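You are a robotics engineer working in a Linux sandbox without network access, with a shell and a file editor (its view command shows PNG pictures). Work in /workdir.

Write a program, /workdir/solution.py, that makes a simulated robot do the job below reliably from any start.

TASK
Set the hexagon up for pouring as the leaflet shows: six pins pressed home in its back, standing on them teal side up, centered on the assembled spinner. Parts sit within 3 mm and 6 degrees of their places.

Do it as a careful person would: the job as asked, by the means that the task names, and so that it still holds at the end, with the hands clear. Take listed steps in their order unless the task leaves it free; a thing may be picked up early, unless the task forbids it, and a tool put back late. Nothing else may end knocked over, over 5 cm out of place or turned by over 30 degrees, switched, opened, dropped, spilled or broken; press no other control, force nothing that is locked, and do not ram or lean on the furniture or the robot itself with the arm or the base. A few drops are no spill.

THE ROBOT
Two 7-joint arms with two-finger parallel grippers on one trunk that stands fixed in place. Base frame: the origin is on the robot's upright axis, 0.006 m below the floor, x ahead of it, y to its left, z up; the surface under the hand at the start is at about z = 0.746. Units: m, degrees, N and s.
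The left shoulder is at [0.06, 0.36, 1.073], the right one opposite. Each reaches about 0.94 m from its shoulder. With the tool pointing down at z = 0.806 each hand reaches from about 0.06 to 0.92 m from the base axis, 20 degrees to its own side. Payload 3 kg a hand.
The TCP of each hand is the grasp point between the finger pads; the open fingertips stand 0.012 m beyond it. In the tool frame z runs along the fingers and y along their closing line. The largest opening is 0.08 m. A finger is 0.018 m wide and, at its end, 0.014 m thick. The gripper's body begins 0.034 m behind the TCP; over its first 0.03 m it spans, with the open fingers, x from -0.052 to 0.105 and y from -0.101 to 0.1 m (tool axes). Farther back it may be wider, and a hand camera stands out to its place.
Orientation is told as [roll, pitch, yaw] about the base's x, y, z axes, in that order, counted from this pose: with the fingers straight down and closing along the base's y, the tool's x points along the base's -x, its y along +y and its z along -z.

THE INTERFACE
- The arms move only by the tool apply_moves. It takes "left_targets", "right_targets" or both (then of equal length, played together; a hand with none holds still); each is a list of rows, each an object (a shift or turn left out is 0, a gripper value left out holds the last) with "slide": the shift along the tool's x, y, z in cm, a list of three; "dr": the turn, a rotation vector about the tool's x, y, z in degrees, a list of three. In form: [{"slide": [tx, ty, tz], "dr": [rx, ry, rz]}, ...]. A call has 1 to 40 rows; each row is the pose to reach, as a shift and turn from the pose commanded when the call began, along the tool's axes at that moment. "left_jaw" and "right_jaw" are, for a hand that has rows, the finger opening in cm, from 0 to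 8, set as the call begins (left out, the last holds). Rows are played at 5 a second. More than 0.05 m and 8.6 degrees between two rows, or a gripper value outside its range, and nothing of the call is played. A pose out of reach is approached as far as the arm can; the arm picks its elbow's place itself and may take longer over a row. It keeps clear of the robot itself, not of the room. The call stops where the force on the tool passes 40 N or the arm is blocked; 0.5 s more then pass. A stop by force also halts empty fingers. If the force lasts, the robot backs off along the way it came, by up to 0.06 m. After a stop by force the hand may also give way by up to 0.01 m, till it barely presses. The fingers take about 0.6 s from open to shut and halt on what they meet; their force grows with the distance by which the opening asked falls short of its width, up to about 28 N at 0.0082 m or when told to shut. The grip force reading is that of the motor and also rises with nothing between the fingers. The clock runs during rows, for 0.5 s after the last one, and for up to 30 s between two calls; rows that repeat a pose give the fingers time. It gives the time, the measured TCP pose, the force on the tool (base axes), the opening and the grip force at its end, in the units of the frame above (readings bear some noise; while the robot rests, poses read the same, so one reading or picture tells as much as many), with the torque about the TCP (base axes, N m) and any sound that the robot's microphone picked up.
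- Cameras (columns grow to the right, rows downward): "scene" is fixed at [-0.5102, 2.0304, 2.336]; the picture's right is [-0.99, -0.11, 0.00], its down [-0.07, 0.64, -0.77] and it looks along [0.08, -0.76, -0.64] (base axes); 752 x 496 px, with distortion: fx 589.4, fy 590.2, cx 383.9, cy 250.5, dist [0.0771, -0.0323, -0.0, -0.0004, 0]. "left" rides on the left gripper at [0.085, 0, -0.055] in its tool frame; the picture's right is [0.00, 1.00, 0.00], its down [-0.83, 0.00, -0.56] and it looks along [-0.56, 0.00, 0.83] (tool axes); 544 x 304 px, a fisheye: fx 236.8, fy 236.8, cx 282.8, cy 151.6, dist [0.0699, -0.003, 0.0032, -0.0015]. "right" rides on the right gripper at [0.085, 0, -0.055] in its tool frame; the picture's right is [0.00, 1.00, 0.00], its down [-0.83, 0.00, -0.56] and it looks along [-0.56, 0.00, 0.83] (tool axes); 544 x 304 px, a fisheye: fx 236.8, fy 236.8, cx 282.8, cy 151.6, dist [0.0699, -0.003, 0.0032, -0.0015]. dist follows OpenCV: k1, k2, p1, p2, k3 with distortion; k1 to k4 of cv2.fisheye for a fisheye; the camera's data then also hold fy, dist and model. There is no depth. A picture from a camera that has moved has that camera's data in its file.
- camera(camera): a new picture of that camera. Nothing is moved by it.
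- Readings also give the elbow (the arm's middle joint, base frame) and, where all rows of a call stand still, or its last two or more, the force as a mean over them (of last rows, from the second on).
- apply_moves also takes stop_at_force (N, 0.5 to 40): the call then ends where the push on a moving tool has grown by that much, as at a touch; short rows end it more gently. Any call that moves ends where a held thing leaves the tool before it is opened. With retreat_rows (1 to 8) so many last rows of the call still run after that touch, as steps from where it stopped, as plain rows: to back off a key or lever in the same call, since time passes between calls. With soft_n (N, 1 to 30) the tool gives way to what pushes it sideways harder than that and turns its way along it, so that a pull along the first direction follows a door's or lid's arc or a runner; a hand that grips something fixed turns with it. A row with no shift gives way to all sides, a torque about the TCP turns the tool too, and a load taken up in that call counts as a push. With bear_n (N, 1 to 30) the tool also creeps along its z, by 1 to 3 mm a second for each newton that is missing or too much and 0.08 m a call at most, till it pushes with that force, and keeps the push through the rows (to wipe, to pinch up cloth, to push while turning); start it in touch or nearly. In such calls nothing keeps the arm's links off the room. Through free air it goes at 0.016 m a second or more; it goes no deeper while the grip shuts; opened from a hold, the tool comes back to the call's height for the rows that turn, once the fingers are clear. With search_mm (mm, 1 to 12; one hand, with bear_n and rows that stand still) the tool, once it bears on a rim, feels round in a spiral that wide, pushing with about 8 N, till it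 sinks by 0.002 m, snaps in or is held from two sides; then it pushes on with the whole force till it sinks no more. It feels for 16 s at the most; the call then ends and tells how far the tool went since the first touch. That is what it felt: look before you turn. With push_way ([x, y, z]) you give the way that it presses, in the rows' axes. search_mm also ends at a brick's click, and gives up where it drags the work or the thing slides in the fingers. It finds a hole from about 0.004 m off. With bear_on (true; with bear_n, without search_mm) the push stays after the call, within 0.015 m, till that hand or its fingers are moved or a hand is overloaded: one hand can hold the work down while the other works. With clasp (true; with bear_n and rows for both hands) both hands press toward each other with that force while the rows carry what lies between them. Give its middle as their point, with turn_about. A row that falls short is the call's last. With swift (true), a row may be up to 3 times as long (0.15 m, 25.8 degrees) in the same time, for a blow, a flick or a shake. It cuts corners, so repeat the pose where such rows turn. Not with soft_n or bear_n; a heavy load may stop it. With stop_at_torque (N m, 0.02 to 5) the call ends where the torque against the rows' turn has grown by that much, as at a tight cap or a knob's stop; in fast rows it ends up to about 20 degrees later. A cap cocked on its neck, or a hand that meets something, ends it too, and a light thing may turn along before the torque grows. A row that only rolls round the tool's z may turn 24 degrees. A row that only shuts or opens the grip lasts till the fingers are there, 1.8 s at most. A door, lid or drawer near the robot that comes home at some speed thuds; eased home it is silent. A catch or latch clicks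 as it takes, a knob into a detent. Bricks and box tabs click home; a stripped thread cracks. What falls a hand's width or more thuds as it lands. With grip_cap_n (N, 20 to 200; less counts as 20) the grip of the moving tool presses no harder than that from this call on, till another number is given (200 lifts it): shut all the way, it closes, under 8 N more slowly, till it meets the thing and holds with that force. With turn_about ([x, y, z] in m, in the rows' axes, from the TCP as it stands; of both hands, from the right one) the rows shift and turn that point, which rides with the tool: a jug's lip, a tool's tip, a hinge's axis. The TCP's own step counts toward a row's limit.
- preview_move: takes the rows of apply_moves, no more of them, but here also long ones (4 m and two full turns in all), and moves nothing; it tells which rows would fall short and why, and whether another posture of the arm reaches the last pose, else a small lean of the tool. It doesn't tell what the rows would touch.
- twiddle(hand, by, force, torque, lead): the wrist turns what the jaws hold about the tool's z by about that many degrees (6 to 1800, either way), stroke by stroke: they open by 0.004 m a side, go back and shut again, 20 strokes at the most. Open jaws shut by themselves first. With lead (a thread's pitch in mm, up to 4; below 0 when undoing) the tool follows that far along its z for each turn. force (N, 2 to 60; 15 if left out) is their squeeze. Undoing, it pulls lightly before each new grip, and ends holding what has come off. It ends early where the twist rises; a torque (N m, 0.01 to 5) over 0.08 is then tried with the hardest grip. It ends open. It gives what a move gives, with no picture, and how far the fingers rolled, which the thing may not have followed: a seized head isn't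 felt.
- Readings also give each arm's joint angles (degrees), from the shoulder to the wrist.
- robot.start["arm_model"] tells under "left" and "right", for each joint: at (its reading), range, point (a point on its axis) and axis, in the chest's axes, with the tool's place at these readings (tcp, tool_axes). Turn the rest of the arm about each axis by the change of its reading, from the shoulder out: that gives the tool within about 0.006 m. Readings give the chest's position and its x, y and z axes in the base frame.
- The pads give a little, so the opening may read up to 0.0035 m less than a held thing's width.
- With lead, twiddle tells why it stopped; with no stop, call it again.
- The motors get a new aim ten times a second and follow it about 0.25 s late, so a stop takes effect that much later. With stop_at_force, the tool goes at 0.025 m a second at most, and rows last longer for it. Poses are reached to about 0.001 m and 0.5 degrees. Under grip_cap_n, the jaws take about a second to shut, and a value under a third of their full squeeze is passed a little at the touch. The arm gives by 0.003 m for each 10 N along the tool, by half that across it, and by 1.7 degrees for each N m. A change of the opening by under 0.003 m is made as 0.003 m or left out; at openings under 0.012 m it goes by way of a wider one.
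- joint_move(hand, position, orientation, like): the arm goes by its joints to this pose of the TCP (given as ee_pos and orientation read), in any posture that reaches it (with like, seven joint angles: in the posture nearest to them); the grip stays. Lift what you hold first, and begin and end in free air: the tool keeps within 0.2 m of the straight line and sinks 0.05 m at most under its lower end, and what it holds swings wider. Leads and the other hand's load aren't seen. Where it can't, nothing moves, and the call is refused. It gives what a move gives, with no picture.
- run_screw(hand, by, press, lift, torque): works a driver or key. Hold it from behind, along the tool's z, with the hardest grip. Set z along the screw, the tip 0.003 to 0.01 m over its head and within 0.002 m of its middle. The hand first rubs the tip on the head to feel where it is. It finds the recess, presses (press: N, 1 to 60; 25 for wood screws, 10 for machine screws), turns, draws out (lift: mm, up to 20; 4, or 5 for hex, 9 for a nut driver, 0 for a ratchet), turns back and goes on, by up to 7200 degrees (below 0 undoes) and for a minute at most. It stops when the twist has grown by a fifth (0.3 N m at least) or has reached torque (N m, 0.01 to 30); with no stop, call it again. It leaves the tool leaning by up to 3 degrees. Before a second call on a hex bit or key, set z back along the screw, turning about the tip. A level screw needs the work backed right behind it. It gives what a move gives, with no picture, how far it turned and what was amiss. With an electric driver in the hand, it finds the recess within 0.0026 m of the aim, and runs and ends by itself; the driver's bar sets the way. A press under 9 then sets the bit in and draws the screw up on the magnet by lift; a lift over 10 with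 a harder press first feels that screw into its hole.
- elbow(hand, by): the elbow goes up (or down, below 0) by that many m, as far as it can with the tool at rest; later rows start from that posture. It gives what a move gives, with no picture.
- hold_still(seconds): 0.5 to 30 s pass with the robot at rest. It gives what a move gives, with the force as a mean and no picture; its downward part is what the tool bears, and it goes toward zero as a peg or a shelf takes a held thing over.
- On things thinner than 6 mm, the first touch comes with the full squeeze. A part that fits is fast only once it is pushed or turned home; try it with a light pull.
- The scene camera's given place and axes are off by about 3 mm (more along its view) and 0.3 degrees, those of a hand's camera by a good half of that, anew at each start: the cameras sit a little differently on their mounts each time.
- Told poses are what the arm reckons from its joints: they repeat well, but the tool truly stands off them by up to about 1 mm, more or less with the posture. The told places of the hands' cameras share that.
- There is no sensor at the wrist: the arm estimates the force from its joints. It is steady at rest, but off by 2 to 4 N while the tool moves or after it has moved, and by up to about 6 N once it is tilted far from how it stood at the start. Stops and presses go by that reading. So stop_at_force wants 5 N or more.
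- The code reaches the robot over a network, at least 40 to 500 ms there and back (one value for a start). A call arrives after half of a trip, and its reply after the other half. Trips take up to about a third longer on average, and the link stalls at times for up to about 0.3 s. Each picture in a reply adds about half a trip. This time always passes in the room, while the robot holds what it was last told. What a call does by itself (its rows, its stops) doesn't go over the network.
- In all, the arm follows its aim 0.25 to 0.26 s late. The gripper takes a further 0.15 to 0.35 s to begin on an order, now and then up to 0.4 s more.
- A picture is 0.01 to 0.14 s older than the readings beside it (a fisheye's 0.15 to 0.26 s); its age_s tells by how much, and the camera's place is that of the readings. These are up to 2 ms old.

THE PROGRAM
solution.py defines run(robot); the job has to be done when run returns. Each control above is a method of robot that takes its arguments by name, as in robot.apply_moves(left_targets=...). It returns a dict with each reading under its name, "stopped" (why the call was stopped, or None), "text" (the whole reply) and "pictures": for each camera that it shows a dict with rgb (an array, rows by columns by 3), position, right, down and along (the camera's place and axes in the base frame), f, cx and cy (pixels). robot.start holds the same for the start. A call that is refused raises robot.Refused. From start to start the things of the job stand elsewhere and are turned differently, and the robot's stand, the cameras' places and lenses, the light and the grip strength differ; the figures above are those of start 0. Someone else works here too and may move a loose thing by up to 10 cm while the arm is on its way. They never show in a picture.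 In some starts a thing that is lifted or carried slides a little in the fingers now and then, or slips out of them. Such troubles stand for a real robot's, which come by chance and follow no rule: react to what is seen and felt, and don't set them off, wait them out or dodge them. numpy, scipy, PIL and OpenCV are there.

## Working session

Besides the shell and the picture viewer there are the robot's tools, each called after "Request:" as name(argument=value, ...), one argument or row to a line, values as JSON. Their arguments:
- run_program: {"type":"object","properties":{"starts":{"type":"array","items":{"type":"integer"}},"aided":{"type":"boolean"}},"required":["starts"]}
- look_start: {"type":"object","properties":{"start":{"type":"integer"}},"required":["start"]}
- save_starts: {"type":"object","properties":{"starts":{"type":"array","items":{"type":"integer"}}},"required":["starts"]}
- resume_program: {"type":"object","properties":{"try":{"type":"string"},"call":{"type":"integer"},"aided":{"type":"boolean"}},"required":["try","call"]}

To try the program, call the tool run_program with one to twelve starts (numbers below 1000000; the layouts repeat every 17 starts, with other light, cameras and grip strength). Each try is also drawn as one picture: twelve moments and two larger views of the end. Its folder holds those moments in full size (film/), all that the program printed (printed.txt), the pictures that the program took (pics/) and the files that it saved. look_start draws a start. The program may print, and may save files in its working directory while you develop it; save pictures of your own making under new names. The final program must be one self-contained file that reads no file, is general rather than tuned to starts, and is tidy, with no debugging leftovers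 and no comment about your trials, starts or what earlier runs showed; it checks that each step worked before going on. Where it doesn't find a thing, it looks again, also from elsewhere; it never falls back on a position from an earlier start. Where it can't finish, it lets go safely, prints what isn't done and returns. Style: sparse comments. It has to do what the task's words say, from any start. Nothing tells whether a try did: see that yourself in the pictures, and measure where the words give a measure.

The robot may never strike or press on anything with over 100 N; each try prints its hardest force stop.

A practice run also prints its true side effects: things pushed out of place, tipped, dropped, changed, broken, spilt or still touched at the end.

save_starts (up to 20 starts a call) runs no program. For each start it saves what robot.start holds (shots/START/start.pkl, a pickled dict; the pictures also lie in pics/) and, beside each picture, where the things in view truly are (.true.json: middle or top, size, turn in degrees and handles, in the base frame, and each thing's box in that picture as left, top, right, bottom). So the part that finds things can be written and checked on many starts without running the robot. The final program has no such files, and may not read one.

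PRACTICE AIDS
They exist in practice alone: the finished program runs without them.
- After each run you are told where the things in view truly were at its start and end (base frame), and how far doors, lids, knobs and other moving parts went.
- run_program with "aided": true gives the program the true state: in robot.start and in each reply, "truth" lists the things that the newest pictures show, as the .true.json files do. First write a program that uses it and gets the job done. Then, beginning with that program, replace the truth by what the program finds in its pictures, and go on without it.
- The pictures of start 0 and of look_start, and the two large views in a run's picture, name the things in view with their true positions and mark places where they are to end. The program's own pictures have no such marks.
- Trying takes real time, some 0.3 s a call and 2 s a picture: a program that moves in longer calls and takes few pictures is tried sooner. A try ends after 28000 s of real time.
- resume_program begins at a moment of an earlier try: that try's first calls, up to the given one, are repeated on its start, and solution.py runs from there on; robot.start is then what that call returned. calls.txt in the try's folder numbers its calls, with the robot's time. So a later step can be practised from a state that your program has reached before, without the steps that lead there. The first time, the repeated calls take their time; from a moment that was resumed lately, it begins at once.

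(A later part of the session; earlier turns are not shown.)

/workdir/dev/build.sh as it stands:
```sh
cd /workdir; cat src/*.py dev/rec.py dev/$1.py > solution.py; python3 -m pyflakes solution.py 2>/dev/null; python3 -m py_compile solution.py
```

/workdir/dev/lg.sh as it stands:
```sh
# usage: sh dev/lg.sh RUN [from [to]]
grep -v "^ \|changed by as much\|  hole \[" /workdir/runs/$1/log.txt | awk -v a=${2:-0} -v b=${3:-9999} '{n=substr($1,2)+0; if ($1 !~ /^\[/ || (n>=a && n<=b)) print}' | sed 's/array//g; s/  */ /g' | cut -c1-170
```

Request:
resume_program(
  try="028_start34",
  call=409,
  aided=true,
)

```text
start 34: the program ran to its end; ended at 1163 s after 133 calls; force stops 0; side effects: none; picture: runs/038_start34/film.png
truly, at the start (base frame, m): spinner foot middle [0.563, 0.016, 0.774], turned -97.0 degrees; small turntable disc middle [0.417, 0.054, 0.775], turned 82.0 degrees; round drip platter middle [0.599, 0.313, 0.775], turned -97.0 degrees; small hexagon panel middle [0.549, -0.219, 0.762], turned -150.0 degrees; jumbo pin middle [0.337, -0.096, 0.753], turned 180.0 degrees; jumbo pin middle [0.328, -0.141, 0.753], turned -95.0 degrees; jumbo pin middle [0.376, -0.2, 0.769], turned 83.0 degrees; jumbo pin middle [0.341, -0.234, 0.761], turned 128.0 degrees; jumbo pin middle [0.383, -0.323, 0.761], turned -145.0 degrees; jumbo pin middle [0.414, -0.373, 0.761], turned -145.0 degrees; spinner kit board middle [0.524, 0.021, 0.761], turned -97.0 degrees
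truly, at the end (base frame, m): spinner foot middle [0.563, 0.016, 0.774], turned -97.0 degrees; round drip platter middle [0.564, 0.016, 0.808], turned -98.0 degrees; small hexagon panel middle [0.564, 0.016, 0.831], turned -114.0 degrees; jumbo pin middle [0.613, -0.052, 0.818], turned 0.0 degrees; jumbo pin middle [0.516, 0.083, 0.818], turned 102.0 degrees; jumbo pin middle [0.598, 0.092, 0.819], turned 80.0 degrees; jumbo pin middle [0.53, -0.06, 0.818], turned 15.0 degrees; jumbo pin middle [0.647, 0.024, 0.819], turned 1.0 degrees; jumbo pin middle [0.481, 0.008, 0.819], turned 64.0 degrees
While standing the hexagon on the platter's middle: the left hand was stopped: the held thing left the tool
While standing the hexagon on the platter's middle: the left hand was stopped: out of reach
```

```bash
cd /workdir && cat runs/038_start34/log.txt | cut -c1-200
```

```text
[5 882s] refind hexagon [ 0.1  0.3 -0.5] 0.0 0.98
[7 886s] last look hexagon [-0.2  0.6  0.8] 0.97
[11 893s] gripped right 0.0121
[16 912s] in hand [-0.3 -0.6  1. ] 55.2 0.79 0.0121
[16 912s] hanging [-1.   0.1  0.6] [-0.001 -1.    -0.001] [-0.004 -0.001  1.   ]
[16 912s]    TRUTH panel [0.55, -0.253, 0.945] -72.0 55 [0.839, 1.05]
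[16 912s] [ 0.5494 -0.2534  0.9438]
[20 921s] gripped left 0.0115
[22 921s] SNAP both [([0.55, -0.253, 0.944], -72.0, 56), ([0.564, 0.016, 0.808], -98.0, 0)] 84/56 84/56 84/56 84/56 84/56 84/55
[29 939s] INJECTED SLIP left [0.5497, -0.1704, 0.9438] [-89.9, 17.7, -0.1]
[29 949s]    stopped: the held thing left the tool
[29 949s] TROUBLE the left hand was stopped: the held thing left the tool
[32 957s] CHECKPOINT trouble32
[38 964s] teal [108, 151, 0, 4]
[38 964s] fallen face [ 0.4935 -0.2201  0.8031]
[38 964s]    TRUTH panel [0.482, -0.211, 0.779] -94.0 180 [0.77, 0.787]
[38 964s]    TRUTH platter [0.564, 0.016, 0.808] -98.0 0 [0.802, 0.814]
[43 975s] refind face [-2.6 -1.6  0.5] 3.3 0.43
[43 975s] teal [154, 166]
[43 975s] hunt face 0.0 1.0 [ 0.4816 -0.2111  0.7847] 0.5
[47 985s] refind face [-0.   0.2 -0. ] 0.4 1.0
[47 985s] centred? [ -81.4 -228.6    0. ] -52.6 0.4 1.0 rim 0.81 [0.563  0.0178 0.8053]
[47 985s]    TRUTH panel [0.482, -0.211, 0.779] -94.0 180 [0.77, 0.787]
[47 985s]    TRUTH platter [0.564, 0.016, 0.808] -98.0 0 [0.802, 0.814]
[47 985s] scoop left [ 0.2189 -0.4496 -0.866 ] [ 0.8952  0.4457 -0.0051] 2.1 18
[55 1002s] SNAP under [([0.482, -0.211, 0.779], -94.0, 180), ([0.564, 0.016, 0.808], -98.0, 0)] 
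[58 1008s] SNAP raised [([0.507, -0.263, 0.824], -101.0, 138), ([0.564, 0.016, 0.808], -98.0, 0)] 84/137 84/137 85/137 84/137 85/138 83/138
[60 1013s] gripped left 0.0105
[62 1013s] SNAP shut [([0.516, -0.28, 0.831], -106.0, 128), ([0.564, 0.016, 0.808], -98.0, 0)] 84/127 84/128 84/127 84/129 84/129
[64 1024s]    text: left hand out of reach, approached as far as the arm can: row 2 (row 2: joint 2, 7 at its end (1 is at the shoulder); short by 0.004 m and 2.0 degrees)
[64 1024s] TROUBLE the left hand was stopped: out of reach
[72 1035s] SNAP tilted [([0.565, 0.0, 0.853], -115.0, 171), ([0.564, 0.016, 0.808], -98.0, 0)] 84/171 84/171 83/171 84/171 83/171
[77 1042s] SNAP 50 [([0.565, 0.005, 0.841], -115.0, 173), ([0.564, 0.016, 0.808], -98.0, 0)] 83/173 84/173 84/173
[80 1048s] SNAP tipped [([0.565, 0.008, 0.831], -114.0, 180), ([0.564, 0.016, 0.808], -98.0, 0)] 84/180 83/180
[85 1055s] SNAP away [([0.565, 0.008, 0.831], -114.0, 180), ([0.564, 0.016, 0.808], -98.0, 0)] 84/180 84/180 83/180
[87 1069s] CHECKPOINT trouble87
[93 1076s] teal [98, 209, 258, 231]
[93 1076s] fallen face [ 0.564  -0.0113  0.8031]
[93 1076s]    TRUTH panel [0.565, 0.008, 0.831] -114.0 180 [0.822, 0.841]
[93 1076s]    TRUTH platter [0.564, 0.016, 0.808] -98.0 0 [0.802, 0.814]
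[98 1087s] refind face [-2.   1.3 -0.2] 0.9 0.43
[98 1087s] teal [274, 162]
[98 1087s] hunt face 0.0 0.54 [0.599  0.0052 0.8395] 27.2
[105 1100s] teal [220, 232, 252, 255]
[105 1100s] hunt face 0.0 0.84 [0.5635 0.0087 0.8388] 0.1
[110 1113s] refind face [ 0.8 -0.7 -0.4] 0.4 0.86
[115 1124s] refind face [-0.2  0.1 -0. ] 0.4 0.85
[115 1124s] centred? [ 0.4 -8.6  0. ] 1.2 0.4 0.85 rim 1.0 [0.5637 0.0167 0.8053]
[115 1124s]    TRUTH panel [0.565, 0.008, 0.831] -114.0 180 [0.822, 0.841]
[115 1124s]    TRUTH platter [0.564, 0.016, 0.808] -98.0 0 [0.802, 0.814]
[127 1155s] refind face [ 0.4 -0.7  0.1] 0.2 0.9
[127 1155s] centred? [-0.2 -0.6  0. ] 1.2 0.2 0.9 rim 0.99 [0.5638 0.0165 0.8053]
[127 1155s]    TRUTH panel [0.564, 0.016, 0.831] -114.0 180 [0.822, 0.84]
[127 1155s]    TRUTH platter [0.564, 0.016, 0.808] -98.0 0 [0.802, 0.814]
[127 1155s] CHECKPOINT stand_hexagon
```

View /workdir/runs/038_start34/film.png

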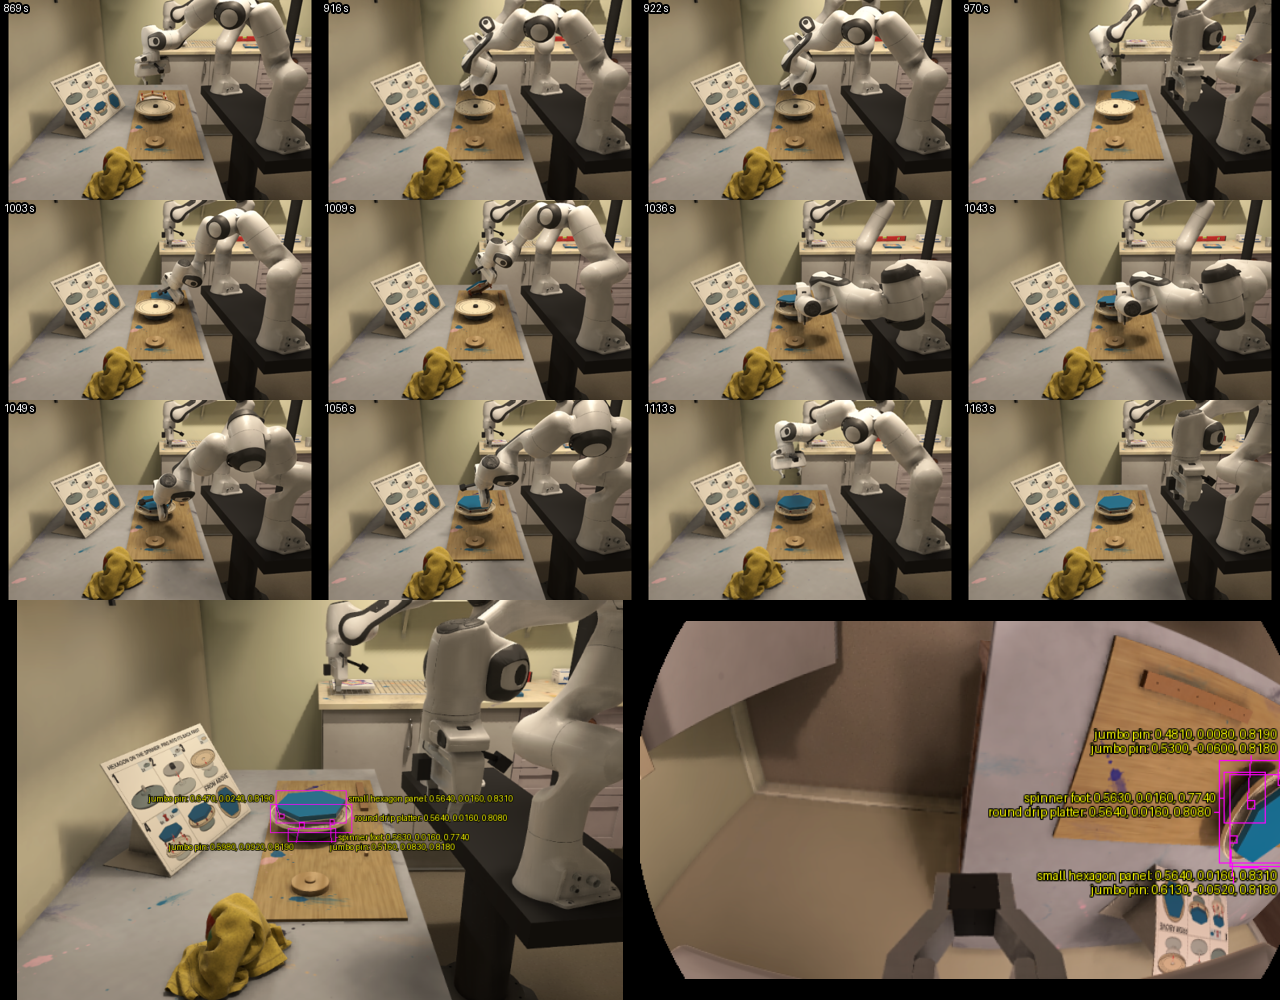

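```bash
cd /workdir && rm -rf dev/src_bak4 && cp -r src dev/src_bak4 && sh dev/build.sh full && tail -5 solution.py; df -h /workdir | tail -1
```

```text
    global REC
    REC=Recorder(robot)
    try: _run(REC)
    except Exception: log(_tb.format_exc())
    log('END')
/dev/vda        252G  3.4G   78G   5% /
```

Request:
run_program(
  starts=[44,49,54,51,52,53,57,58,60,62,63,65],
  aided=true,
)

```text
start 44: the program ran to its end; ended at 1085 s after 539 calls; force stops 0; side effects: none; picture: runs/039_start44/film.png
truly, at the start (base frame, m): spinner foot middle [0.687, 0.17, 0.776], turned -5.0 degrees; small turntable disc middle [0.503, 0.355, 0.776], turned -78.0 degrees; round drip platter middle [0.605, 0.522, 0.777], turned -78.0 degrees; small hexagon panel middle [0.759, -0.093, 0.764], turned -1.0 degrees; jumbo pin middle [0.553, 0.143, 0.763], turned -137.0 degrees; jumbo pin middle [0.616, 0.048, 0.763], turned 2.0 degrees; jumbo pin middle [0.507, -0.011, 0.756], turned 166.0 degrees; jumbo pin middle [0.599, -0.045, 0.763], turned -80.0 degrees; jumbo pin middle [0.606, -0.097, 0.763], turned -171.0 degrees; jumbo pin middle [0.563, -0.169, 0.763], turned -13.0 degrees; spinner kit board middle [0.628, 0.234, 0.763], turned -78.0 degrees
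truly, at the end (base frame, m): spinner foot middle [0.688, 0.171, 0.776], turned -5.0 degrees; round drip platter middle [0.688, 0.171, 0.808], turned -81.0 degrees; small hexagon panel middle [0.688, 0.171, 0.83], turned -97.0 degrees; jumbo pin middle [0.616, 0.139, 0.818], turned 180.0 degrees; jumbo pin middle [0.68, 0.092, 0.818], turned 109.0 degrees
While standing the hexagon on the platter's middle: the right hand was stopped: out of reach

start 49: the program ran to its end; ended at 1524 s after 800 calls; force stops 0; side effects: spin pin3 on the floor; picture: runs/039_start49/film.png
truly, at the start (base frame, m): spinner foot middle [0.575, 0.201, 0.771], turned 11.0 degrees; small turntable disc middle [0.4, 0.29, 0.772], turned -84.0 degrees; round drip platter middle [0.519, 0.45, 0.772], turned -84.0 degrees; small hexagon panel middle [0.569, -0.066, 0.759], turned 31.0 degrees; jumbo pin middle [0.314, 0.208, 0.75], turned -107.0 degrees; jumbo pin middle [0.387, 0.133, 0.758], turned 26.0 degrees; jumbo pin middle [0.406, -0.111, 0.758], turned 7.0 degrees; jumbo pin middle [0.396, -0.143, 0.758], turned 67.0 degrees; jumbo pin middle [0.414, -0.189, 0.758], turned 153.0 degrees; jumbo pin middle [0.491, -0.252, 0.758], turned 113.0 degrees; spinner kit board middle [0.514, 0.156, 0.758], turned -84.0 degrees
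truly, at the end (base frame, m): spinner foot middle [0.575, 0.201, 0.771], turned 11.0 degrees; small turntable disc middle [0.401, 0.29, 0.772], turned -84.0 degrees; round drip platter middle [0.519, 0.45, 0.772], turned -84.0 degrees; small hexagon panel middle [0.572, -0.063, 0.759], turned 30.0 degrees; jumbo pin middle [0.502, -0.022, 0.772], turned -124.0 degrees; jumbo pin middle [0.572, 0.018, 0.771], turned 63.0 degrees; jumbo pin middle [0.503, -0.103, 0.771], turned 93.0 degrees; jumbo pin middle [0.572, -0.143, 0.771], turned 90.0 degrees; jumbo pin middle [0.642, -0.022, 0.771], turned 36.0 degrees; spinner kit board middle [0.515, 0.157, 0.758], turned -83.0 degrees
While pressing the six pins home: the left hand was stopped: stopped in row 9 (left hand): the held thing left the tool; the commanded pose is now the measured one
While pressing the six pins home: not all six pins are home

start 54: the program ran to its end; ended at 1002 s after 453 calls; force stops 0; side effects: none; picture: runs/039_start54/film.png
truly, at the start (base frame, m): spinner foot middle [0.544, 0.206, 0.77], turned -99.0 degrees; small turntable disc middle [0.336, 0.246, 0.77], turned -170.0 degrees; round drip platter middle [0.452, 0.485, 0.771], turned -76.0 degrees; small hexagon panel middle [0.628, -0.011, 0.758], turned -44.0 degrees; jumbo pin middle [0.435, 0.129, 0.756], turned -124.0 degrees; jumbo pin middle [0.463, -0.026, 0.756], turned -44.0 degrees; jumbo pin middle [0.403, -0.076, 0.756], turned -157.0 degrees; jumbo pin middle [0.436, -0.102, 0.764], turned 104.0 degrees; jumbo pin middle [0.405, -0.129, 0.756], turned 97.0 degrees; jumbo pin middle [0.403, -0.23, 0.748], turned -166.0 degrees; spinner leaflet middle [0.858, 0.2, 0.875], turned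 -78.0 degrees; spinner kit board middle [0.486, 0.189, 0.756], turned -76.0 degrees
truly, at the end (base frame, m): spinner foot middle [0.544, 0.206, 0.77], turned -99.0 degrees; round drip platter middle [0.545, 0.207, 0.803], turned -136.0 degrees; small hexagon panel middle [0.545, 0.206, 0.825], turned -157.0 degrees; jumbo pin middle [0.534, 0.125, 0.814], turned 75.0 degrees; jumbo pin middle [0.61, 0.156, 0.813], turned -154.0 degrees; rumpled yellow t-shirt middle [0.528, 0.752, 0.778], its own corners (two of the hem, then the upper outer ends) [[0.51, 0.83, 0.744], [0.537, 0.762, 0.744], [0.45, 0.685, 0.743], [0.596, 0.825, 0.743]], the middle of its top edge [0.535, 0.669, 0.747], 19% lying open

start 51: the program ran to its end; ended at 913 s after 470 calls; force stops 0; side effects: none; picture: runs/039_start51/film.png
truly, at the start (base frame, m): spinner foot middle [0.563, 0.016, 0.774], turned -97.0 degrees; small turntable disc middle [0.417, 0.054, 0.775], turned 82.0 degrees; round drip platter middle [0.599, 0.313, 0.775], turned -97.0 degrees; small hexagon panel middle [0.549, -0.219, 0.762], turned -150.0 degrees; jumbo pin middle [0.337, -0.095, 0.753], turned 180.0 degrees; jumbo pin middle [0.328, -0.141, 0.753], turned -95.0 degrees; jumbo pin middle [0.376, -0.2, 0.769], turned 83.0 degrees; jumbo pin middle [0.341, -0.234, 0.761], turned 128.0 degrees; jumbo pin middle [0.383, -0.323, 0.761], turned -145.0 degrees; jumbo pin middle [0.414, -0.373, 0.761], turned -145.0 degrees; spinner kit board middle [0.524, 0.021, 0.761], turned -97.0 degrees
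truly, at the end (base frame, m): spinner foot middle [0.563, 0.016, 0.774], turned -97.0 degrees; round drip platter middle [0.564, 0.016, 0.808], turned -97.0 degrees; small hexagon panel middle [0.565, 0.015, 0.831], turned -111.0 degrees; jumbo pin middle [0.617, -0.049, 0.818], turned 76.0 degrees; jumbo pin middle [0.483, 0.002, 0.819], turned 37.0 degrees; jumbo pin middle [0.535, -0.062, 0.819], turned 22.0 degrees

start 52: the program ran to its end; ended at 1179 s after 618 calls; force stops 0; side effects: none; picture: runs/039_start52/film.png
truly, at the start (base frame, m): spinner foot middle [0.532, 0.108, 0.757], turned 16.0 degrees; small turntable disc middle [0.473, 0.274, 0.758], turned -83.0 degrees; round drip platter middle [0.591, 0.435, 0.758], turned -83.0 degrees; small hexagon panel middle [0.735, -0.141, 0.746], turned -8.0 degrees; jumbo pin middle [0.437, -0.031, 0.737], turned 158.0 degrees; jumbo pin middle [0.539, -0.065, 0.744], turned 100.0 degrees; jumbo pin middle [0.473, -0.11, 0.744], turned 143.0 degrees; jumbo pin middle [0.532, -0.136, 0.744], turned 130.0 degrees; jumbo pin middle [0.555, -0.192, 0.744], turned 87.0 degrees; jumbo pin middle [0.504, -0.257, 0.744], turned 26.0 degrees; spinner kit board middle [0.588, 0.142, 0.744], turned -83.0 degrees
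truly, at the end (base frame, m): spinner foot middle [0.533, 0.108, 0.757], turned 16.0 degrees; round drip platter middle [0.534, 0.108, 0.79], turned -83.0 degrees; small hexagon panel middle [0.535, 0.108, 0.811], turned 132.0 degrees; jumbo pin middle [0.457, 0.091, 0.8], turned 90.0 degrees; jumbo pin middle [0.511, 0.032, 0.8], turned 87.0 degrees; jumbo pin middle [0.589, 0.049, 0.8], turned 32.0 degrees; rumpled yellow t-shirt middle [0.698, 0.709, 0.766], its own corners (two of the hem, then the upper outer ends) [[0.69, 0.788, 0.732], [0.708, 0.718, 0.732], [0.612, 0.651, 0.731], [0.775, 0.773, 0.731]], the middle of its top edge [0.695, 0.626, 0.735], 19% lying open
While pressing the six pins home: the fingers did not get a proper hold

start 53: the program ran to its end; ended at 1097 s after 556 calls; force stops 1, the hardest at 56 N; side effects: none; picture: runs/039_start53/film.png
truly, at the start (base frame, m): spinner foot middle [0.685, 0.051, 0.777], turned -11.0 degrees; small turntable disc middle [0.543, 0.141, 0.778], turned -105.0 degrees; round drip platter middle [0.717, 0.25, 0.778], turned -105.0 degrees; small hexagon panel middle [0.633, -0.282, 0.765], turned -116.0 degrees; jumbo pin middle [0.56, -0.081, 0.764], turned 172.0 degrees; jumbo pin middle [0.436, -0.19, 0.772], turned 75.0 degrees; jumbo pin middle [0.426, -0.228, 0.772], turned 75.0 degrees; jumbo pin middle [0.416, -0.265, 0.772], turned 75.0 degrees; jumbo pin middle [0.384, -0.281, 0.764], turned 34.0 degrees; jumbo pin middle [0.42, -0.344, 0.764], turned -71.0 degrees; spinner kit board middle [0.603, -0.03, 0.764], turned -105.0 degrees
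truly, at the end (base frame, m): spinner foot middle [0.686, 0.051, 0.777], turned -11.0 degrees; round drip platter middle [0.687, 0.05, 0.811], turned -104.0 degrees; small hexagon panel middle [0.688, 0.05, 0.834], turned -166.0 degrees; jumbo pin middle [0.665, -0.03, 0.821], turned 30.0 degrees; jumbo pin middle [0.607, 0.03, 0.822], turned 41.0 degrees
While pressing the six pins home: the right hand was stopped: stopped in row 6 (right hand): the held thing left the tool; the commanded pose is now the measured one
While pressing the six pins home: the right hand was stopped: stopped in row 15 (right hand): the held thing left the tool; the commanded pose is now the measured one
While pressing the six pins home: the left hand was stopped: stopped in row 5 (left hand): the held thing left the tool; the commanded pose is now the measured one

start 57: the program ran to its end; ended at 1470 s after 576 calls; force stops 0; side effects: none; picture: runs/039_start57/film.png
truly, at the start (base frame, m): spinner foot middle [0.675, -0.02, 0.765], turned 105.0 degrees; small turntable disc middle [0.483, 0.092, 0.766], turned 152.0 degrees; round drip platter middle [0.593, 0.371, 0.766], turned -78.0 degrees; small hexagon panel middle [0.771, -0.225, 0.753], turned 39.0 degrees; jumbo pin middle [0.494, -0.035, 0.751], turned 73.0 degrees; jumbo pin middle [0.581, -0.123, 0.751], turned 65.0 degrees; jumbo pin middle [0.567, -0.171, 0.751], turned 84.0 degrees; jumbo pin middle [0.554, -0.234, 0.76], turned 102.0 degrees; jumbo pin middle [0.562, -0.273, 0.76], turned 102.0 degrees; jumbo pin middle [0.624, -0.298, 0.751], turned 146.0 degrees; spinner kit board middle [0.617, 0.065, 0.751], turned -78.0 degrees; spinner leaflet middle [0.941, 0.172,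 0.869], turned -78.0 degrees
truly, at the end (base frame, m): spinner foot middle [0.675, -0.02, 0.765], turned 105.0 degrees; round drip platter middle [0.675, -0.02, 0.8], turned -81.0 degrees; small hexagon panel middle [0.676, -0.021, 0.823], turned 69.0 degrees; jumbo pin middle [0.645, -0.1, 0.811], turned 75.0 degrees; jumbo pin middle [0.592, -0.034, 0.81], turned 13.0 degrees; rumpled yellow t-shirt middle [0.683, 0.652, 0.773], its own corners (two of the hem, then the upper outer ends) [[0.669, 0.73, 0.738], [0.693, 0.662, 0.738], [0.602, 0.588, 0.738], [0.754, 0.722, 0.738]], the middle of its top edge [0.687, 0.569, 0.742], 19% lying open
While standing the hexagon on the platter's middle: the hexagon is not centred

start 58: the program ran to its end; ended at 1051 s after 523 calls; force stops 0; side effects: none; picture: runs/039_start58/film.png
truly, at the start (base frame, m): spinner foot middle [0.618, 0.035, 0.767], turned -85.0 degrees; small turntable disc middle [0.441, 0.067, 0.768], turned -74.0 degrees; round drip platter middle [0.593, 0.343, 0.768], turned -85.0 degrees; small hexagon panel middle [0.678, -0.236, 0.755], turned -90.0 degrees; jumbo pin middle [0.463, 0.197, 0.753], turned 64.0 degrees; jumbo pin middle [0.439, -0.178, 0.753], turned 57.0 degrees; jumbo pin middle [0.441, -0.224, 0.753], turned 167.0 degrees; jumbo pin middle [0.519, -0.245, 0.753], turned -77.0 degrees; jumbo pin middle [0.48, -0.3, 0.762], turned 95.0 degrees; jumbo pin middle [0.599, -0.371, 0.753], turned 128.0 degrees; spinner kit board middle [0.578, 0.032, 0.753], turned -85.0 degrees
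truly, at the end (base frame, m): spinner foot middle [0.618, 0.035, 0.767], turned -85.0 degrees; round drip platter middle [0.619, 0.036, 0.802], turned -81.0 degrees; small hexagon panel middle [0.62, 0.035, 0.826], turned -110.0 degrees; jumbo pin middle [0.674, -0.03, 0.812], turned 129.0 degrees; jumbo pin middle [0.59, -0.045, 0.813], turned 119.0 degrees; jumbo pin middle [0.535, 0.021, 0.812], turned 108.0 degrees; rumpled yellow t-shirt middle [0.711, 0.595, 0.774], its own corners (two of the hem, then the upper outer ends) [[0.705, 0.674, 0.74], [0.721, 0.603, 0.74], [0.623, 0.54, 0.739], [0.79, 0.656, 0.739]], the middle of its top edge [0.705, 0.511, 0.743], 19% lying open
While pressing the six pins home: the right hand was stopped: stopped in row 4 (right hand): the held thing left the tool; the commanded pose is now the measured one
While setting the platter on the disc: the left hand was stopped: stopped in row 5 (left hand): the held thing left the tool; the commanded pose is now the measured one

start 60: the program ran to its end; ended at 1201 s after 537 calls; force stops 0; side effects: none; picture: runs/039_start60/film.png
truly, at the start (base frame, m): spinner foot middle [0.734, 0.122, 0.773], turned 175.0 degrees; small turntable disc middle [0.558, 0.147, 0.774], turned -21.0 degrees; round drip platter middle [0.741, 0.32, 0.774], turned -96.0 degrees; small hexagon panel middle [0.717, -0.235, 0.762], turned 14.0 degrees; jumbo pin middle [0.568, 0.016, 0.76], turned -26.0 degrees; jumbo pin middle [0.69, -0.045, 0.76], turned -30.0 degrees; jumbo pin middle [0.482, -0.16, 0.758], turned -169.0 degrees; jumbo pin middle [0.553, -0.232, 0.76], turned -179.0 degrees; jumbo pin middle [0.496, -0.25, 0.76], turned -119.0 degrees;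 jumbo pin middle [0.562, -0.276, 0.76], turned -165.0 degrees; spinner kit board middle [0.674, 0.038, 0.76], turned -96.0 degrees
truly, at the end (base frame, m): spinner foot middle [0.735, 0.123, 0.773], turned 175.0 degrees; round drip platter middle [0.734, 0.123, 0.806], turned -98.0 degrees; small hexagon panel middle [0.735, 0.123, 0.827], turned 81.0 degrees; jumbo pin middle [0.66, 0.095, 0.816], turned 76.0 degrees; jumbo pin middle [0.722, 0.045, 0.815], turned 75.0 degrees

start 62: the program ran to its end; ended at 1307 s after 570 calls; force stops 1, the hardest at 40 N; side effects: none; picture: runs/039_start62/film.png
truly, at the start (base frame, m): spinner foot middle [0.54, -0.068, 0.769], turned 79.0 degrees; small turntable disc middle [0.435, 0.127, 0.77], turned -84.0 degrees; round drip platter middle [0.56, 0.292, 0.77], turned -84.0 degrees; small hexagon panel middle [0.612, -0.271, 0.757], turned -84.0 degrees; jumbo pin middle [0.38, -0.136, 0.753], turned -178.0 degrees; jumbo pin middle [0.451, -0.223, 0.764], turned 96.0 degrees; jumbo pin middle [0.426, -0.242, 0.755], turned -90.0 degrees; jumbo pin middle [0.499, -0.262, 0.755], turned -101.0 degrees; jumbo pin middle [0.488, -0.34, 0.755], turned 76.0 degrees; jumbo pin middle [0.565, -0.391, 0.755], turned -86.0 degrees; spinner kit board middle [0.552, -0.012, 0.756], turned -84.0 degrees; spinner leaflet middle [0.876, -0.015, 0.874], turned -96.0 degrees
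truly, at the end (base frame, m): spinner foot middle [0.541, -0.068, 0.769], turned 79.0 degrees; round drip platter middle [0.54, -0.068, 0.803], turned -83.0 degrees; small hexagon panel middle [0.54, -0.069, 0.826], turned 178.0 degrees; jumbo pin middle [0.456, -0.066, 0.814], turned -26.0 degrees; jumbo pin middle [0.495, -0.14, 0.814], turned 11.0 degrees; jumbo pin middle [0.501, 0.005, 0.814], turned 23.0 degrees; jumbo pin middle [0.578, -0.144, 0.814], turned 7.0 degrees; jumbo pin middle [0.585, 0.001, 0.814], turned 70.0 degrees; rumpled yellow t-shirt middle [0.674, 0.549, 0.777], its own corners (two of the hem, then the upper outer ends) [[0.669, 0.628, 0.743], [0.685, 0.557, 0.743], [0.586, 0.495, 0.742], [0.753, 0.61, 0.742]], the middle of its top edge [0.668, 0.466, 0.746], 19% lying open
While standing the hexagon on the platter's middle: the hexagon is not centred

start 63: the program ran to its end; ended at 1045 s after 490 calls; force stops 0; side effects: none; picture: runs/039_start63/film.png
truly, at the start (base frame, m): spinner foot middle [0.672, -0.059, 0.775], turned -119.0 degrees; small turntable disc middle [0.511, 0.006, 0.776], turned 93.0 degrees; round drip platter middle [0.72, 0.276, 0.776], turned -98.0 degrees; small hexagon panel middle [0.648, -0.383, 0.763], turned 85.0 degrees; jumbo pin middle [0.479, 0.142, 0.759], turned 71.0 degrees; jumbo pin middle [0.657, -0.238, 0.761], turned 20.0 degrees; jumbo pin middle [0.514, -0.242, 0.761], turned 14.0 degrees; jumbo pin middle [0.524, -0.273, 0.761], turned 81.0 degrees; jumbo pin middle [0.473, -0.33, 0.77], turned 82.0 degrees; jumbo pin middle [0.449, -0.322, 0.761], turned -152.0 degrees; spinner kit board middle [0.64, -0.025, 0.761], turned -98.0 degrees
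truly, at the end (base frame, m): spinner foot middle [0.672, -0.059, 0.775], turned -119.0 degrees; round drip platter middle [0.673, -0.058, 0.81], turned -97.0 degrees; small hexagon panel middle [0.674, -0.058, 0.834], turned 6.0 degrees; jumbo pin middle [0.639, -0.137, 0.821], turned -154.0 degrees; jumbo pin middle [0.589, -0.067, 0.821], turned 23.0 degrees

start 65: the program ran to its end; ended at 956 s after 476 calls; force stops 0; side effects: none; picture: runs/039_start65/film.png
truly, at the start (base frame, m): spinner foot middle [0.684, 0.138, 0.763], turned -83.0 degrees; small turntable disc middle [0.521, 0.066, 0.763], turned -38.0 degrees; round drip platter middle [0.649, 0.431, 0.764], turned -83.0 degrees; small hexagon panel middle [0.789, -0.162, 0.751], turned 15.0 degrees; jumbo pin middle [0.726, 0.022, 0.749], turned -14.0 degrees; jumbo pin middle [0.507, -0.074, 0.747], turned -162.0 degrees; jumbo pin middle [0.555, -0.112, 0.757], turned 97.0 degrees; jumbo pin middle [0.601, -0.14, 0.749], turned -109.0 degrees; jumbo pin middle [0.55, -0.229, 0.749], turned 172.0 degrees; jumbo pin middle [0.612, -0.248, 0.749], turned -84.0 degrees; spinner kit board middle [0.646, 0.133, 0.749], turned -83.0 degrees
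truly, at the end (base frame, m): spinner foot middle [0.685, 0.138, 0.763], turned -83.0 degrees; round drip platter middle [0.685, 0.138, 0.796], turned -82.0 degrees; small hexagon panel middle [0.685, 0.139, 0.819], turned 142.0 degrees; jumbo pin middle [0.609, 0.108, 0.807], turned 34.0 degrees; jumbo pin middle [0.673, 0.058, 0.806], turned 78.0 degrees
While pressing the six pins home: the right hand was stopped: stopped in row 21 (right hand): the held thing left the tool; the commanded pose is now the measured one
```

```bash
cd /workdir && sh dev/lg.sh 039_start49 0 330 | head -90; echo ------; grep -n "TROUBLE\|stopped\|text:" runs/039_start49/log.txt | cut -c1-200
```

```text
[26 53s] CHECKPOINT survey
[30 69s] refind hexagon [ 1. -0.3 -0.2] 0.0 0.97
[35 83s] examined left [ 0.4895 -0.2503 0.7589] (([ 0.4866, -0.2525, 0.757 ]), ([0.9849, 0.1731, 0. ]), 0.02)
[39 91s] gripped left 0.0003
[46 107s] handover [-0.3 0.4 1. ] [ 0.05 -0.01 1. ] 0.09
[50 114s] gripped right 0.0118
[57 133s] hover [-0.3 0.2 0.2] [-0.03 -0.01 1. ] 0.02 hex [-0. -0.2 0.6] 1.0
[60 138s] short 2.5 [-2.3 -1.6 5.4]
[66 145s] push 7.5 -0.9 [-2.9 -1.1 13.6] 1
[76 164s] examined left [0.3917 0.1288 0.7589] (([0.3891, 0.13 , 0.7565]), ([-0.6176, 0.7865, 0. ]), 0.02)
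[81 173s] gripped left 0.0003
[88 186s] handover [-1.6 -1.1 2.6] [0. 0.01 1. ] 0.05
[92 193s] gripped right 0.0118
[99 212s] hover [-0.3 0.3 -0.7] [-0.04 -0.07 1. ] 0.01 hex [ 2.9 -0.3 0.2] 0.98
[102 216s] short 2.2 [-4.2 -3. 6.4]
[108 223s] push 7.5 -2.3 [-3.6 -3. 12.6] 1
[118 244s] examined left [0.3288 0.1979 0.7589] (([0.3172, 0.2084, 0.7487]), ([-0.9959, 0.0902, 0. ]), 0.02)
[124 254s] gripped left 0.0123
[134 269s] examined left [0.5369 0.0723 0.7569] (([0.5382, 0.0723, 0.7566]), ([-0.9275, 0.3739, 0. ]), 0.08)
[139 277s] gripped left 0.0003
[147 294s] handover [-1.6 -0.1 1.5] [ 0.05 -0.01 1. ] 0.17
[151 301s] gripped right 0.012
[158 319s] hover [-0.7 0.5 -0.3] [-0.01 -0.05 1. ] 0.01 hex [ 1. 2.2 -0.3] 0.98
[161 324s] short 2.5 [-0.2 -2.2 1.4]
[167 331s] push 7.5 -1.0 [-5.1 -4.1 14.4] 1
[177 353s] examined left [ 0.4067 -0.1075 0.7589] (([ 0.4065, -0.1052, 0.761 ]), ([-0.0629, -0.9812, 0.1826]), 0.11)
[182 365s] gripped left 0.0143
[192 388s] examined left [0.5225 0.0707 0.7569] (([0.5224, 0.0697, 0.7566]), ([-0.9333, 0.3591, 0. ]), 0.02)
[197 397s] gripped left 0.0003
[204 413s] handover [-0.8 -0.6 1.4] [-0.01 -0. 1. ] 0.19
[208 420s] gripped right 0.0118
[215 438s] hover [-1.2 0.5 1.1] [-0.04 -0.08 1. ] 0.06 hex [-0.7 1.9 0.2] 0.95
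[218 443s] short 2.3 [-0.3 -2. 1.9]
[222 448s] push 4.5 -0.2 [-5. -3.9 12.4] 1
[232 467s] examined left [ 0.4123 -0.1924 0.7589] (([ 0.4115, -0.1916, 0.7569]), ([0.6654, 0.7465, 0. ]), 0.06)
[237 479s] gripped left 0.011
[247 498s] examined left [0.5225 0.0707 0.7569] (([0.5213, 0.0703, 0.7566]), ([0.9524, 0.305 , 0. ]), 0.01)
[252 510s] gripped left 0.0005
[260 527s] handover [-0.3 -0.2 1.9] [ 0.01 -0.01 1. ] 0.25
[264 534s] gripped right 0.0118
[271 552s] hover [-0.6 0.4 0.4] [-0.02 -0.03 1. ] 0.02 hex [0.4 0.7 0.2] 0.93
[274 557s] short 2.6 [ 1.5 -1.4 2.6]
[280 564s] push 7.5 -0.8 [-3.9 -2.5 16.3] 1
[290 584s] examined left [ 0.4 -0.1431 0.7569] (([ 0.4002, -0.1428, 0.7569]), ([-0.9809, 0.1943, 0. ]), 0.02)
[294 593s] gripped left 0.0003
[296 597s] stopped: stopped in row 9 (left hand): the held thing left the tool; the commanded pose is now the measured one
[296 597s] TROUBLE the left hand was stopped: stopped in row 9 (left hand): the held thing left the tool; the commanded pose is now the measured one
[297 598s] text: heard: thud, thud
[306 616s] CHECKPOINT trouble306
[310 624s] refind hexagon [ 1. -0.7 -0.9] 0.0 0.95
RuntimeError: call limit

------
24:[161 324s]    stopped: stopped in row 4 (right hand): the force on the tool changed by as much as was asked; the commanded pose now lies on the row's line, as far along as t
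29:[185 377s]    stopped: stopped in row 7 (left hand): the force on the tool changed by as much as was asked; the commanded pose now lies on the row's line, as far along as th
35:[218 443s]    stopped: stopped in row 4 (right hand): the force on the tool changed by as much as was asked; the commanded pose now lies on the row's line, as far along as t
45:[274 557s]    stopped: stopped in row 4 (right hand): the force on the tool changed by as much as was asked; the commanded pose now lies on the row's line, as far along as t
50:[296 597s]    stopped: stopped in row 9 (left hand): the held thing left the tool; the commanded pose is now the measured one
51:[296 597s] TROUBLE the left hand was stopped: stopped in row 9 (left hand): the held thing left the tool; the commanded pose is now the measured one
52:[297 598s]    text: heard: thud, thud
63:[765 1456s] TROUBLE not all six pins are home
```

```bash
cd /workdir && for s in 57 62; do echo == $s; grep -A200 "face in hand" runs/039_start$s/log.txt | sed 's/  */ /g' | cut -c1-150 | grep -v "teal\|refind"; done
```

```text
== 57
[424 1004s] face in hand [-1.1 -0.4 -4.2] [0.003 0. 1. ] 0.7 0.94
[424 1004s] TRUTH panel [0.625, -0.274, 0.933] 61.0 180 [0.924, 0.942]
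[424 1004s] [ 0.6246 -0.2736 0.929 ]
[439 1046s] centred? [ 1.6 -2.7 0. ] 0.9 0.5 0.92 rim 1.0 [ 0.6749 -0.0209 0.7971]
[439 1046s] TRUTH panel [0.677, -0.023, 0.823] 69.0 180 [0.814, 0.832]
[439 1046s] TRUTH platter [0.675, -0.02, 0.8] -81.0 0 [0.794, 0.805]
[453 1088s] centred? [ 1.2 -1.9 0. ] 0.8 0.3 0.92 rim 0.99 [ 0.675 -0.0208 0.7971]
[453 1088s] TRUTH panel [0.676, -0.022, 0.823] 69.0 180 [0.814, 0.832]
[453 1088s] TRUTH platter [0.675, -0.02, 0.8] -81.0 0 [0.794, 0.805]
[464 1126s] centred? [ 1.3 -1.8 0. ] 0.8 0.1 0.93 rim 0.99 [ 0.6749 -0.0209 0.7971]
[464 1126s] TRUTH panel [0.676, -0.022, 0.823] 69.0 180 [0.814, 0.832]
[464 1126s] TRUTH platter [0.675, -0.02, 0.8] -81.0 0 [0.794, 0.805]
[476 1164s] centred? [ 1.2 -1.8 0. ] 0.7 0.3 0.94 rim 0.99 [ 0.6749 -0.0207 0.7971]
[476 1164s] TRUTH panel [0.676, -0.022, 0.823] 69.0 180 [0.814, 0.832]
[476 1164s] TRUTH platter [0.675, -0.02, 0.8] -81.0 0 [0.794, 0.805]
[487 1201s] centred? [ 1.2 -1.5 0. ] 1.1 0.2 0.89 rim 0.99 [ 0.6751 -0.0207 0.7971]
[487 1201s] TRUTH panel [0.676, -0.022, 0.823] 69.0 180 [0.814, 0.832]
[487 1201s] TRUTH platter [0.675, -0.02, 0.8] -81.0 0 [0.794, 0.805]
[499 1240s] centred? [ 1. -1.4 0. ] 0.7 0.1 0.92 rim 0.99 [ 0.6748 -0.0207 0.7971]
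[499 1240s] TRUTH panel [0.676, -0.022, 0.823] 69.0 180 [0.814, 0.832]
[499 1240s] TRUTH platter [0.675, -0.02, 0.8] -81.0 0 [0.794, 0.805]
[512 1280s] centred? [ 0.9 -1.6 0. ] 0.8 0.2 0.9 rim 0.99 [ 0.675 -0.0207 0.7971]
[512 1280s] TRUTH panel [0.676, -0.022, 0.823] 69.0 180 [0.814, 0.832]
[512 1280s] TRUTH platter [0.675, -0.02, 0.8] -81.0 0 [0.794, 0.805]
[524 1318s] centred? [ 0.9 -1.4 0. ] 0.8 0.2 0.9 rim 0.99 [ 0.6749 -0.0208 0.7971]
[524 1318s] TRUTH panel [0.676, -0.022, 0.823] 69.0 180 [0.814, 0.832]
[524 1318s] TRUTH platter [0.675, -0.02, 0.8] -81.0 0 [0.794, 0.805]
[531 1338s] TROUBLE the hexagon is not centred
[534 1346s] CHECKPOINT trouble534
[540 1354s] fallen face [ 0.6773 -0.0011 0.7948]
[540 1354s] TRUTH panel [0.676, -0.022, 0.823] 69.0 180 [0.814, 0.832]
[540 1354s] TRUTH platter [0.675, -0.02, 0.8] -81.0 0 [0.794, 0.805]
[545 1371s] hunt face 0.0 0.45 [ 0.7121 -0.0213 0.8083] 23.3
[552 1386s] hunt face 0.0 0.87 [ 0.6742 -0.0212 0.8312] 0.4
[561 1422s] centred? [ 0.9 -1.2 0. ] 1.1 0.4 0.9 rim 0.98 [ 0.6751 -0.0207 0.7971]
[561 1422s] TRUTH panel [0.676, -0.022, 0.823] 69.0 180 [0.814, 0.832]
[561 1422s] TRUTH platter [0.675, -0.02, 0.8] -81.0 0 [0.794, 0.805]
[573 1460s] centred? [ 0.7 -0.3 0. ] 1.2 0.6 0.93 rim 0.99 [ 0.675 -0.0207 0.7971]
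[573 1460s] TRUTH panel [0.676, -0.021, 0.823] 69.0 180 [0.814, 0.832]
[573 1460s] TRUTH platter [0.675, -0.02, 0.8] -81.0 0 [0.794, 0.805]
[573 1460s] CHECKPOINT stand_hexagon
[576 1470s] END
== 62
[417 912s] face in hand [ 0.5 -0.2 -2.6] [-0.015 -0.005 1. ] 0.6 0.97
[417 912s] TRUTH panel [0.601, -0.326, 0.938] -179.0 180 [0.929, 0.947]
[417 912s] [ 0.5998 -0.3264 0.9335]
[432 947s] centred? [-1.2 -2. 0. ] -0.2 0.4 0.92 rim 0.99 [ 0.5403 -0.0688 0.8002]
[432 947s] TRUTH panel [0.539, -0.07, 0.826] 178.0 180 [0.817, 0.835]
[432 947s] TRUTH platter [0.54, -0.068, 0.803] -83.0 0 [0.797, 0.809]
[446 982s] centred? [-1.2 -1.5 0. ] -0.4 0.4 0.94 rim 0.99 [ 0.5398 -0.0687 0.8002]
[446 982s] TRUTH panel [0.539, -0.07, 0.826] 178.0 180 [0.817, 0.835]
[446 982s] TRUTH platter [0.54, -0.068, 0.803] -83.0 0 [0.797, 0.809]
[458 1015s] centred? [-1.1 -1.5 0. ] -0.3 0.2 0.93 rim 0.98 [ 0.5399 -0.0688 0.8002]
[458 1015s] TRUTH panel [0.539, -0.07, 0.826] 178.0 180 [0.817, 0.835]
[458 1015s] TRUTH platter [0.54, -0.068, 0.803] -83.0 0 [0.797, 0.809]
[470 1050s] centred? [-1. -1.6 0. ] -0.3 0.0 0.93 rim 0.98 [ 0.5398 -0.0687 0.8002]
[470 1050s] TRUTH panel [0.539, -0.07, 0.826] 178.0 180 [0.817, 0.835]
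[470 1050s] TRUTH platter [0.54, -0.068, 0.803] -83.0 0 [0.797, 0.809]
[482 1081s] centred? [-1. -1.2 0. ] -0.3 0.4 0.93 rim 0.99 [ 0.5399 -0.0687 0.8002]
[482 1081s] TRUTH panel [0.539, -0.069, 0.826] 178.0 180 [0.817, 0.835]
[482 1081s] TRUTH platter [0.54, -0.068, 0.803] -83.0 0 [0.797, 0.809]
[494 1115s] centred? [-0.9 -1.1 0. ] -0.3 0.3 0.93 rim 0.97 [ 0.54 -0.0688 0.8002]
[494 1115s] TRUTH panel [0.54, -0.069, 0.826] 178.0 180 [0.817, 0.835]
[494 1115s] TRUTH platter [0.54, -0.068, 0.803] -83.0 0 [0.797, 0.809]
[505 1147s] centred? [-0.9 -1.3 0. ] -0.3 0.1 0.92 rim 0.98 [ 0.5398 -0.0687 0.8002]
[505 1147s] TRUTH panel [0.54, -0.069, 0.826] 178.0 180 [0.817, 0.835]
[505 1147s] TRUTH platter [0.54, -0.068, 0.803] -83.0 0 [0.797, 0.809]
[517 1181s] centred? [-0.9 -1.3 0. ] -0.4 0.1 0.93 rim 0.98 [ 0.5398 -0.0686 0.8002]
[517 1181s] TRUTH panel [0.54, -0.069, 0.826] 178.0 180 [0.817, 0.835]
[517 1181s] TRUTH platter [0.54, -0.068, 0.803] -83.0 0 [0.797, 0.809]
[525 1200s] TROUBLE the hexagon is not centred
[528 1207s] CHECKPOINT trouble528
[534 1215s] fallen face [ 0.5507 -0.0555 0.7976]
[534 1215s] TRUTH panel [0.54, -0.069, 0.826] 178.0 180 [0.817, 0.835]
[534 1215s] TRUTH platter [0.54, -0.068, 0.803] -83.0 0 [0.797, 0.809]
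[540 1230s] hunt face 0.0 0.43 [ 0.5701 -0.0867 0.8061] 14.5
[547 1244s] hunt face 0.0 0.93 [ 0.5393 -0.0687 0.8336] 0.1
[556 1265s] centred? [-0.9 -1. 0. ] 0.3 0.3 0.93 rim 0.99 [ 0.5399 -0.0687 0.8002]
[556 1265s] TRUTH panel [0.54, -0.069, 0.826] 178.0 180 [0.817, 0.835]
[556 1265s] TRUTH platter [0.54, -0.068, 0.803] -83.0 0 [0.797, 0.809]
[567 1299s] centred? [-0.7 -1. 0. ] 0.5 0.4 0.91 rim 0.98 [ 0.54 -0.0688 0.8002]
[567 1299s] TRUTH panel [0.54, -0.069, 0.826] 178.0 180 [0.817, 0.835]
[567 1299s] TRUTH platter [0.54, -0.068, 0.803] -83.0 0 [0.797, 0.809]
[567 1299s] CHECKPOINT stand_hexagon
[570 1307s] END
```

```bash
cd /workdir && python3 dev/show.py runs/039_start49 l293-298 | cut -c1-260; cat dev/show.py; cat dev/lib.py | head -80
```

```text
293 6 [0.  0.  1.6] {'stop_at_force': 8} [0.3821, -0.1392, 0.7638] [-0.1, -0.2, -11.3] F [0.0, 2.8, -1.2] op 0.0123 0.2  
294 5 [0. 0. 0.] {'left_jaw': 0.0} [0.3821, -0.1392, 0.7639] [-0.1, -0.2, -11.3] F [0.0, 2.8, -1.2] op 0.0003 29.6  
295 4 [ 0.  0. -3.] {} [0.3822, -0.139, 0.7937] [-0.1, -0.2, -11.3] F [1.0, 2.4, -2.0] op 0.0003 29.7  
296 25 [-9.33 25.07 -4.8 ] {} [0.4193, -0.0796, 0.8603] [-10.2, -6.5, -31.2] F [-0.6, 2.7, -2.4] op 0.0 21.5 stopped in row 9 (left hand): the held thing left the tool; the commanded pose is now the  
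297 -  {} [0.4194, -0.0796, 0.8603] [-10.2, -6.5, -31.2] F [-0.3, 2.5, -2.2] op 0.0 21.9  
298 2 [-0.01  0.01  0.  ] {} [0.4194, -0.0796, 0.8603] [-10.2, -6.5, -31.2] F [-0.3, 2.4, -2.3] op 0.0 21.4  

import sys
exec(open('/workdir/dev/lib.py').read())
d=sys.argv[1]; R=records(d)
for rng in sys.argv[2:]:
    h={'l':'left','r':'right'}[rng[0]]; a,b=map(int,rng[1:].split('-'))
    for n in range(a,b+1):
        name,kw,r=R[n]
        if name=='camera': print(n,'camera',kw['camera']); continue
        if not isinstance(r,dict) or h+'_ee_pos' not in r: print(n,name,str(r)[:200]); continue
        T=kw.get(h+'_targets')
        print(n,len(T) if T else '-',np.round(T[-1]['slide'],2) if T else '',{k:round(v,2) for k,v in kw.items() if isinstance(v,(int,float)) and 'targets' not in k},r[h+'_ee_pos'],r[h+'_orientation'],'F',r[h+'_wrist_force'],'op',r[h+'_opening'],r[h+'_gripper_force'],(r['stopped'] or '')[:90], 'SNAP'*('snap' in r['text']))
    print()
import sys,pickle,glob,os,time,json
for f in sorted(glob.glob('/workdir/src/*.py')): exec(compile(open(f).read(),f,'exec'))
def records(d):
    f=open(d+'/rec.pkl','rb'); out=[]
    while True:
        try: name,kw,r=pickle.load(f)
        except (EOFError,pickle.UnpicklingError): return out
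        if isinstance(r,dict) and r.get('pictures'):
            for p in r['pictures'].values(): p['rgb']=cv2.imdecode(p['rgb'],1)
        out.append((name,kw,r))
def views(d,mount=None):
    out=[]; last=None
    for n,(name,kw,r) in enumerate(records(d)):
        if isinstance(r,dict) and 'left_ee_pos' in r: last=r
        if name=='camera' and kw['camera']!='scene':
            h=kw['camera']; v=View(r['pictures'][h],np.zeros(6) if mount is None else mount[h])
            v.hand=h; v.tool=(vec(*last[h+'_ee_pos']),rpy(*last[h+'_orientation'])); v.opening=last[h+'_opening']; v.truth=r.get('truth',[]); v.n=n
            if 'mask_fingers' in globals(): mask_fingers(v)
            out.append(v)
    return out
def truth(V,name):
    for v in V:
        for t in v.truth:
            if t['name'].endswith(name) and 'centre' in t: return t
def save(f,im): cv2.imwrite(f,np.ascontiguousarray(np.clip(im,0,255).astype(np.uint8)[:,:,::-1]))
def mont(f,ims,cols):
    ims=[np.dstack([i]*3) if i.ndim==2 else i for i in ims]
    h=max(i.shape[0] for i in ims); w=max(i.shape[1] for i in ims); M=np.zeros((h*(-(-len(ims)//cols)),w*cols,3))
    for k,i in enumerate(ims): M[h*(k//cols):h*(k//cols)+i.shape[0],w*(k%cols):w*(k%cols)+i.shape[1]]=i
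    save(f,M)
def crop(v,P,r=30,z=5,im=None):
    uv=v.project(P); a=(np.arange(2*r*z)+.5)/z-r; A,B=np.meshgrid(a+uv[0],a+uv[1])
    return cv2.remap(v.rgb if im is None else im.astype(np.float32),A.astype(np.float32),B.astype(np.float32),cv2.INTER_CUBIC)
np.set_printoptions(suppress=True,linewidth=200,precision=3)
def state(d,tag):
    s=pickle.load(open(f'{d}/state_{tag}.pkl','rb')); s['parts']={n:Part(SHAPES[v[0]],*v[1:]) for n,v in s['parts'].items()}; return s
def draw(v,parts,z=2):
    im=cv2.resize(v.rgb,None,fx=z,fy=z,interpolation=cv2.INTER_CUBIC)
    for P,col in zip(parts,[(255,0,0),(0,255,0),(255,255,0),(255,0,255)]):
        for u in v.project(P.edges()[0] if isinstance(P,Part) else P): cv2.circle(im,tuple(np.round((u+.5)*z-.5).astype(int).tolist()),1,col,-1)
    return im
def log(*a): print(*a)
def offline(d,tag):
    class Rb: start=records(d)[0][2]; Refused=KeyError
    b=Bench(Rb); s=state(d,tag); b.rig.mount=s.pop('mount'); s['pins']=[Pin(*p) for p in s['pins']]; b.__dict__.update(s); return b
```

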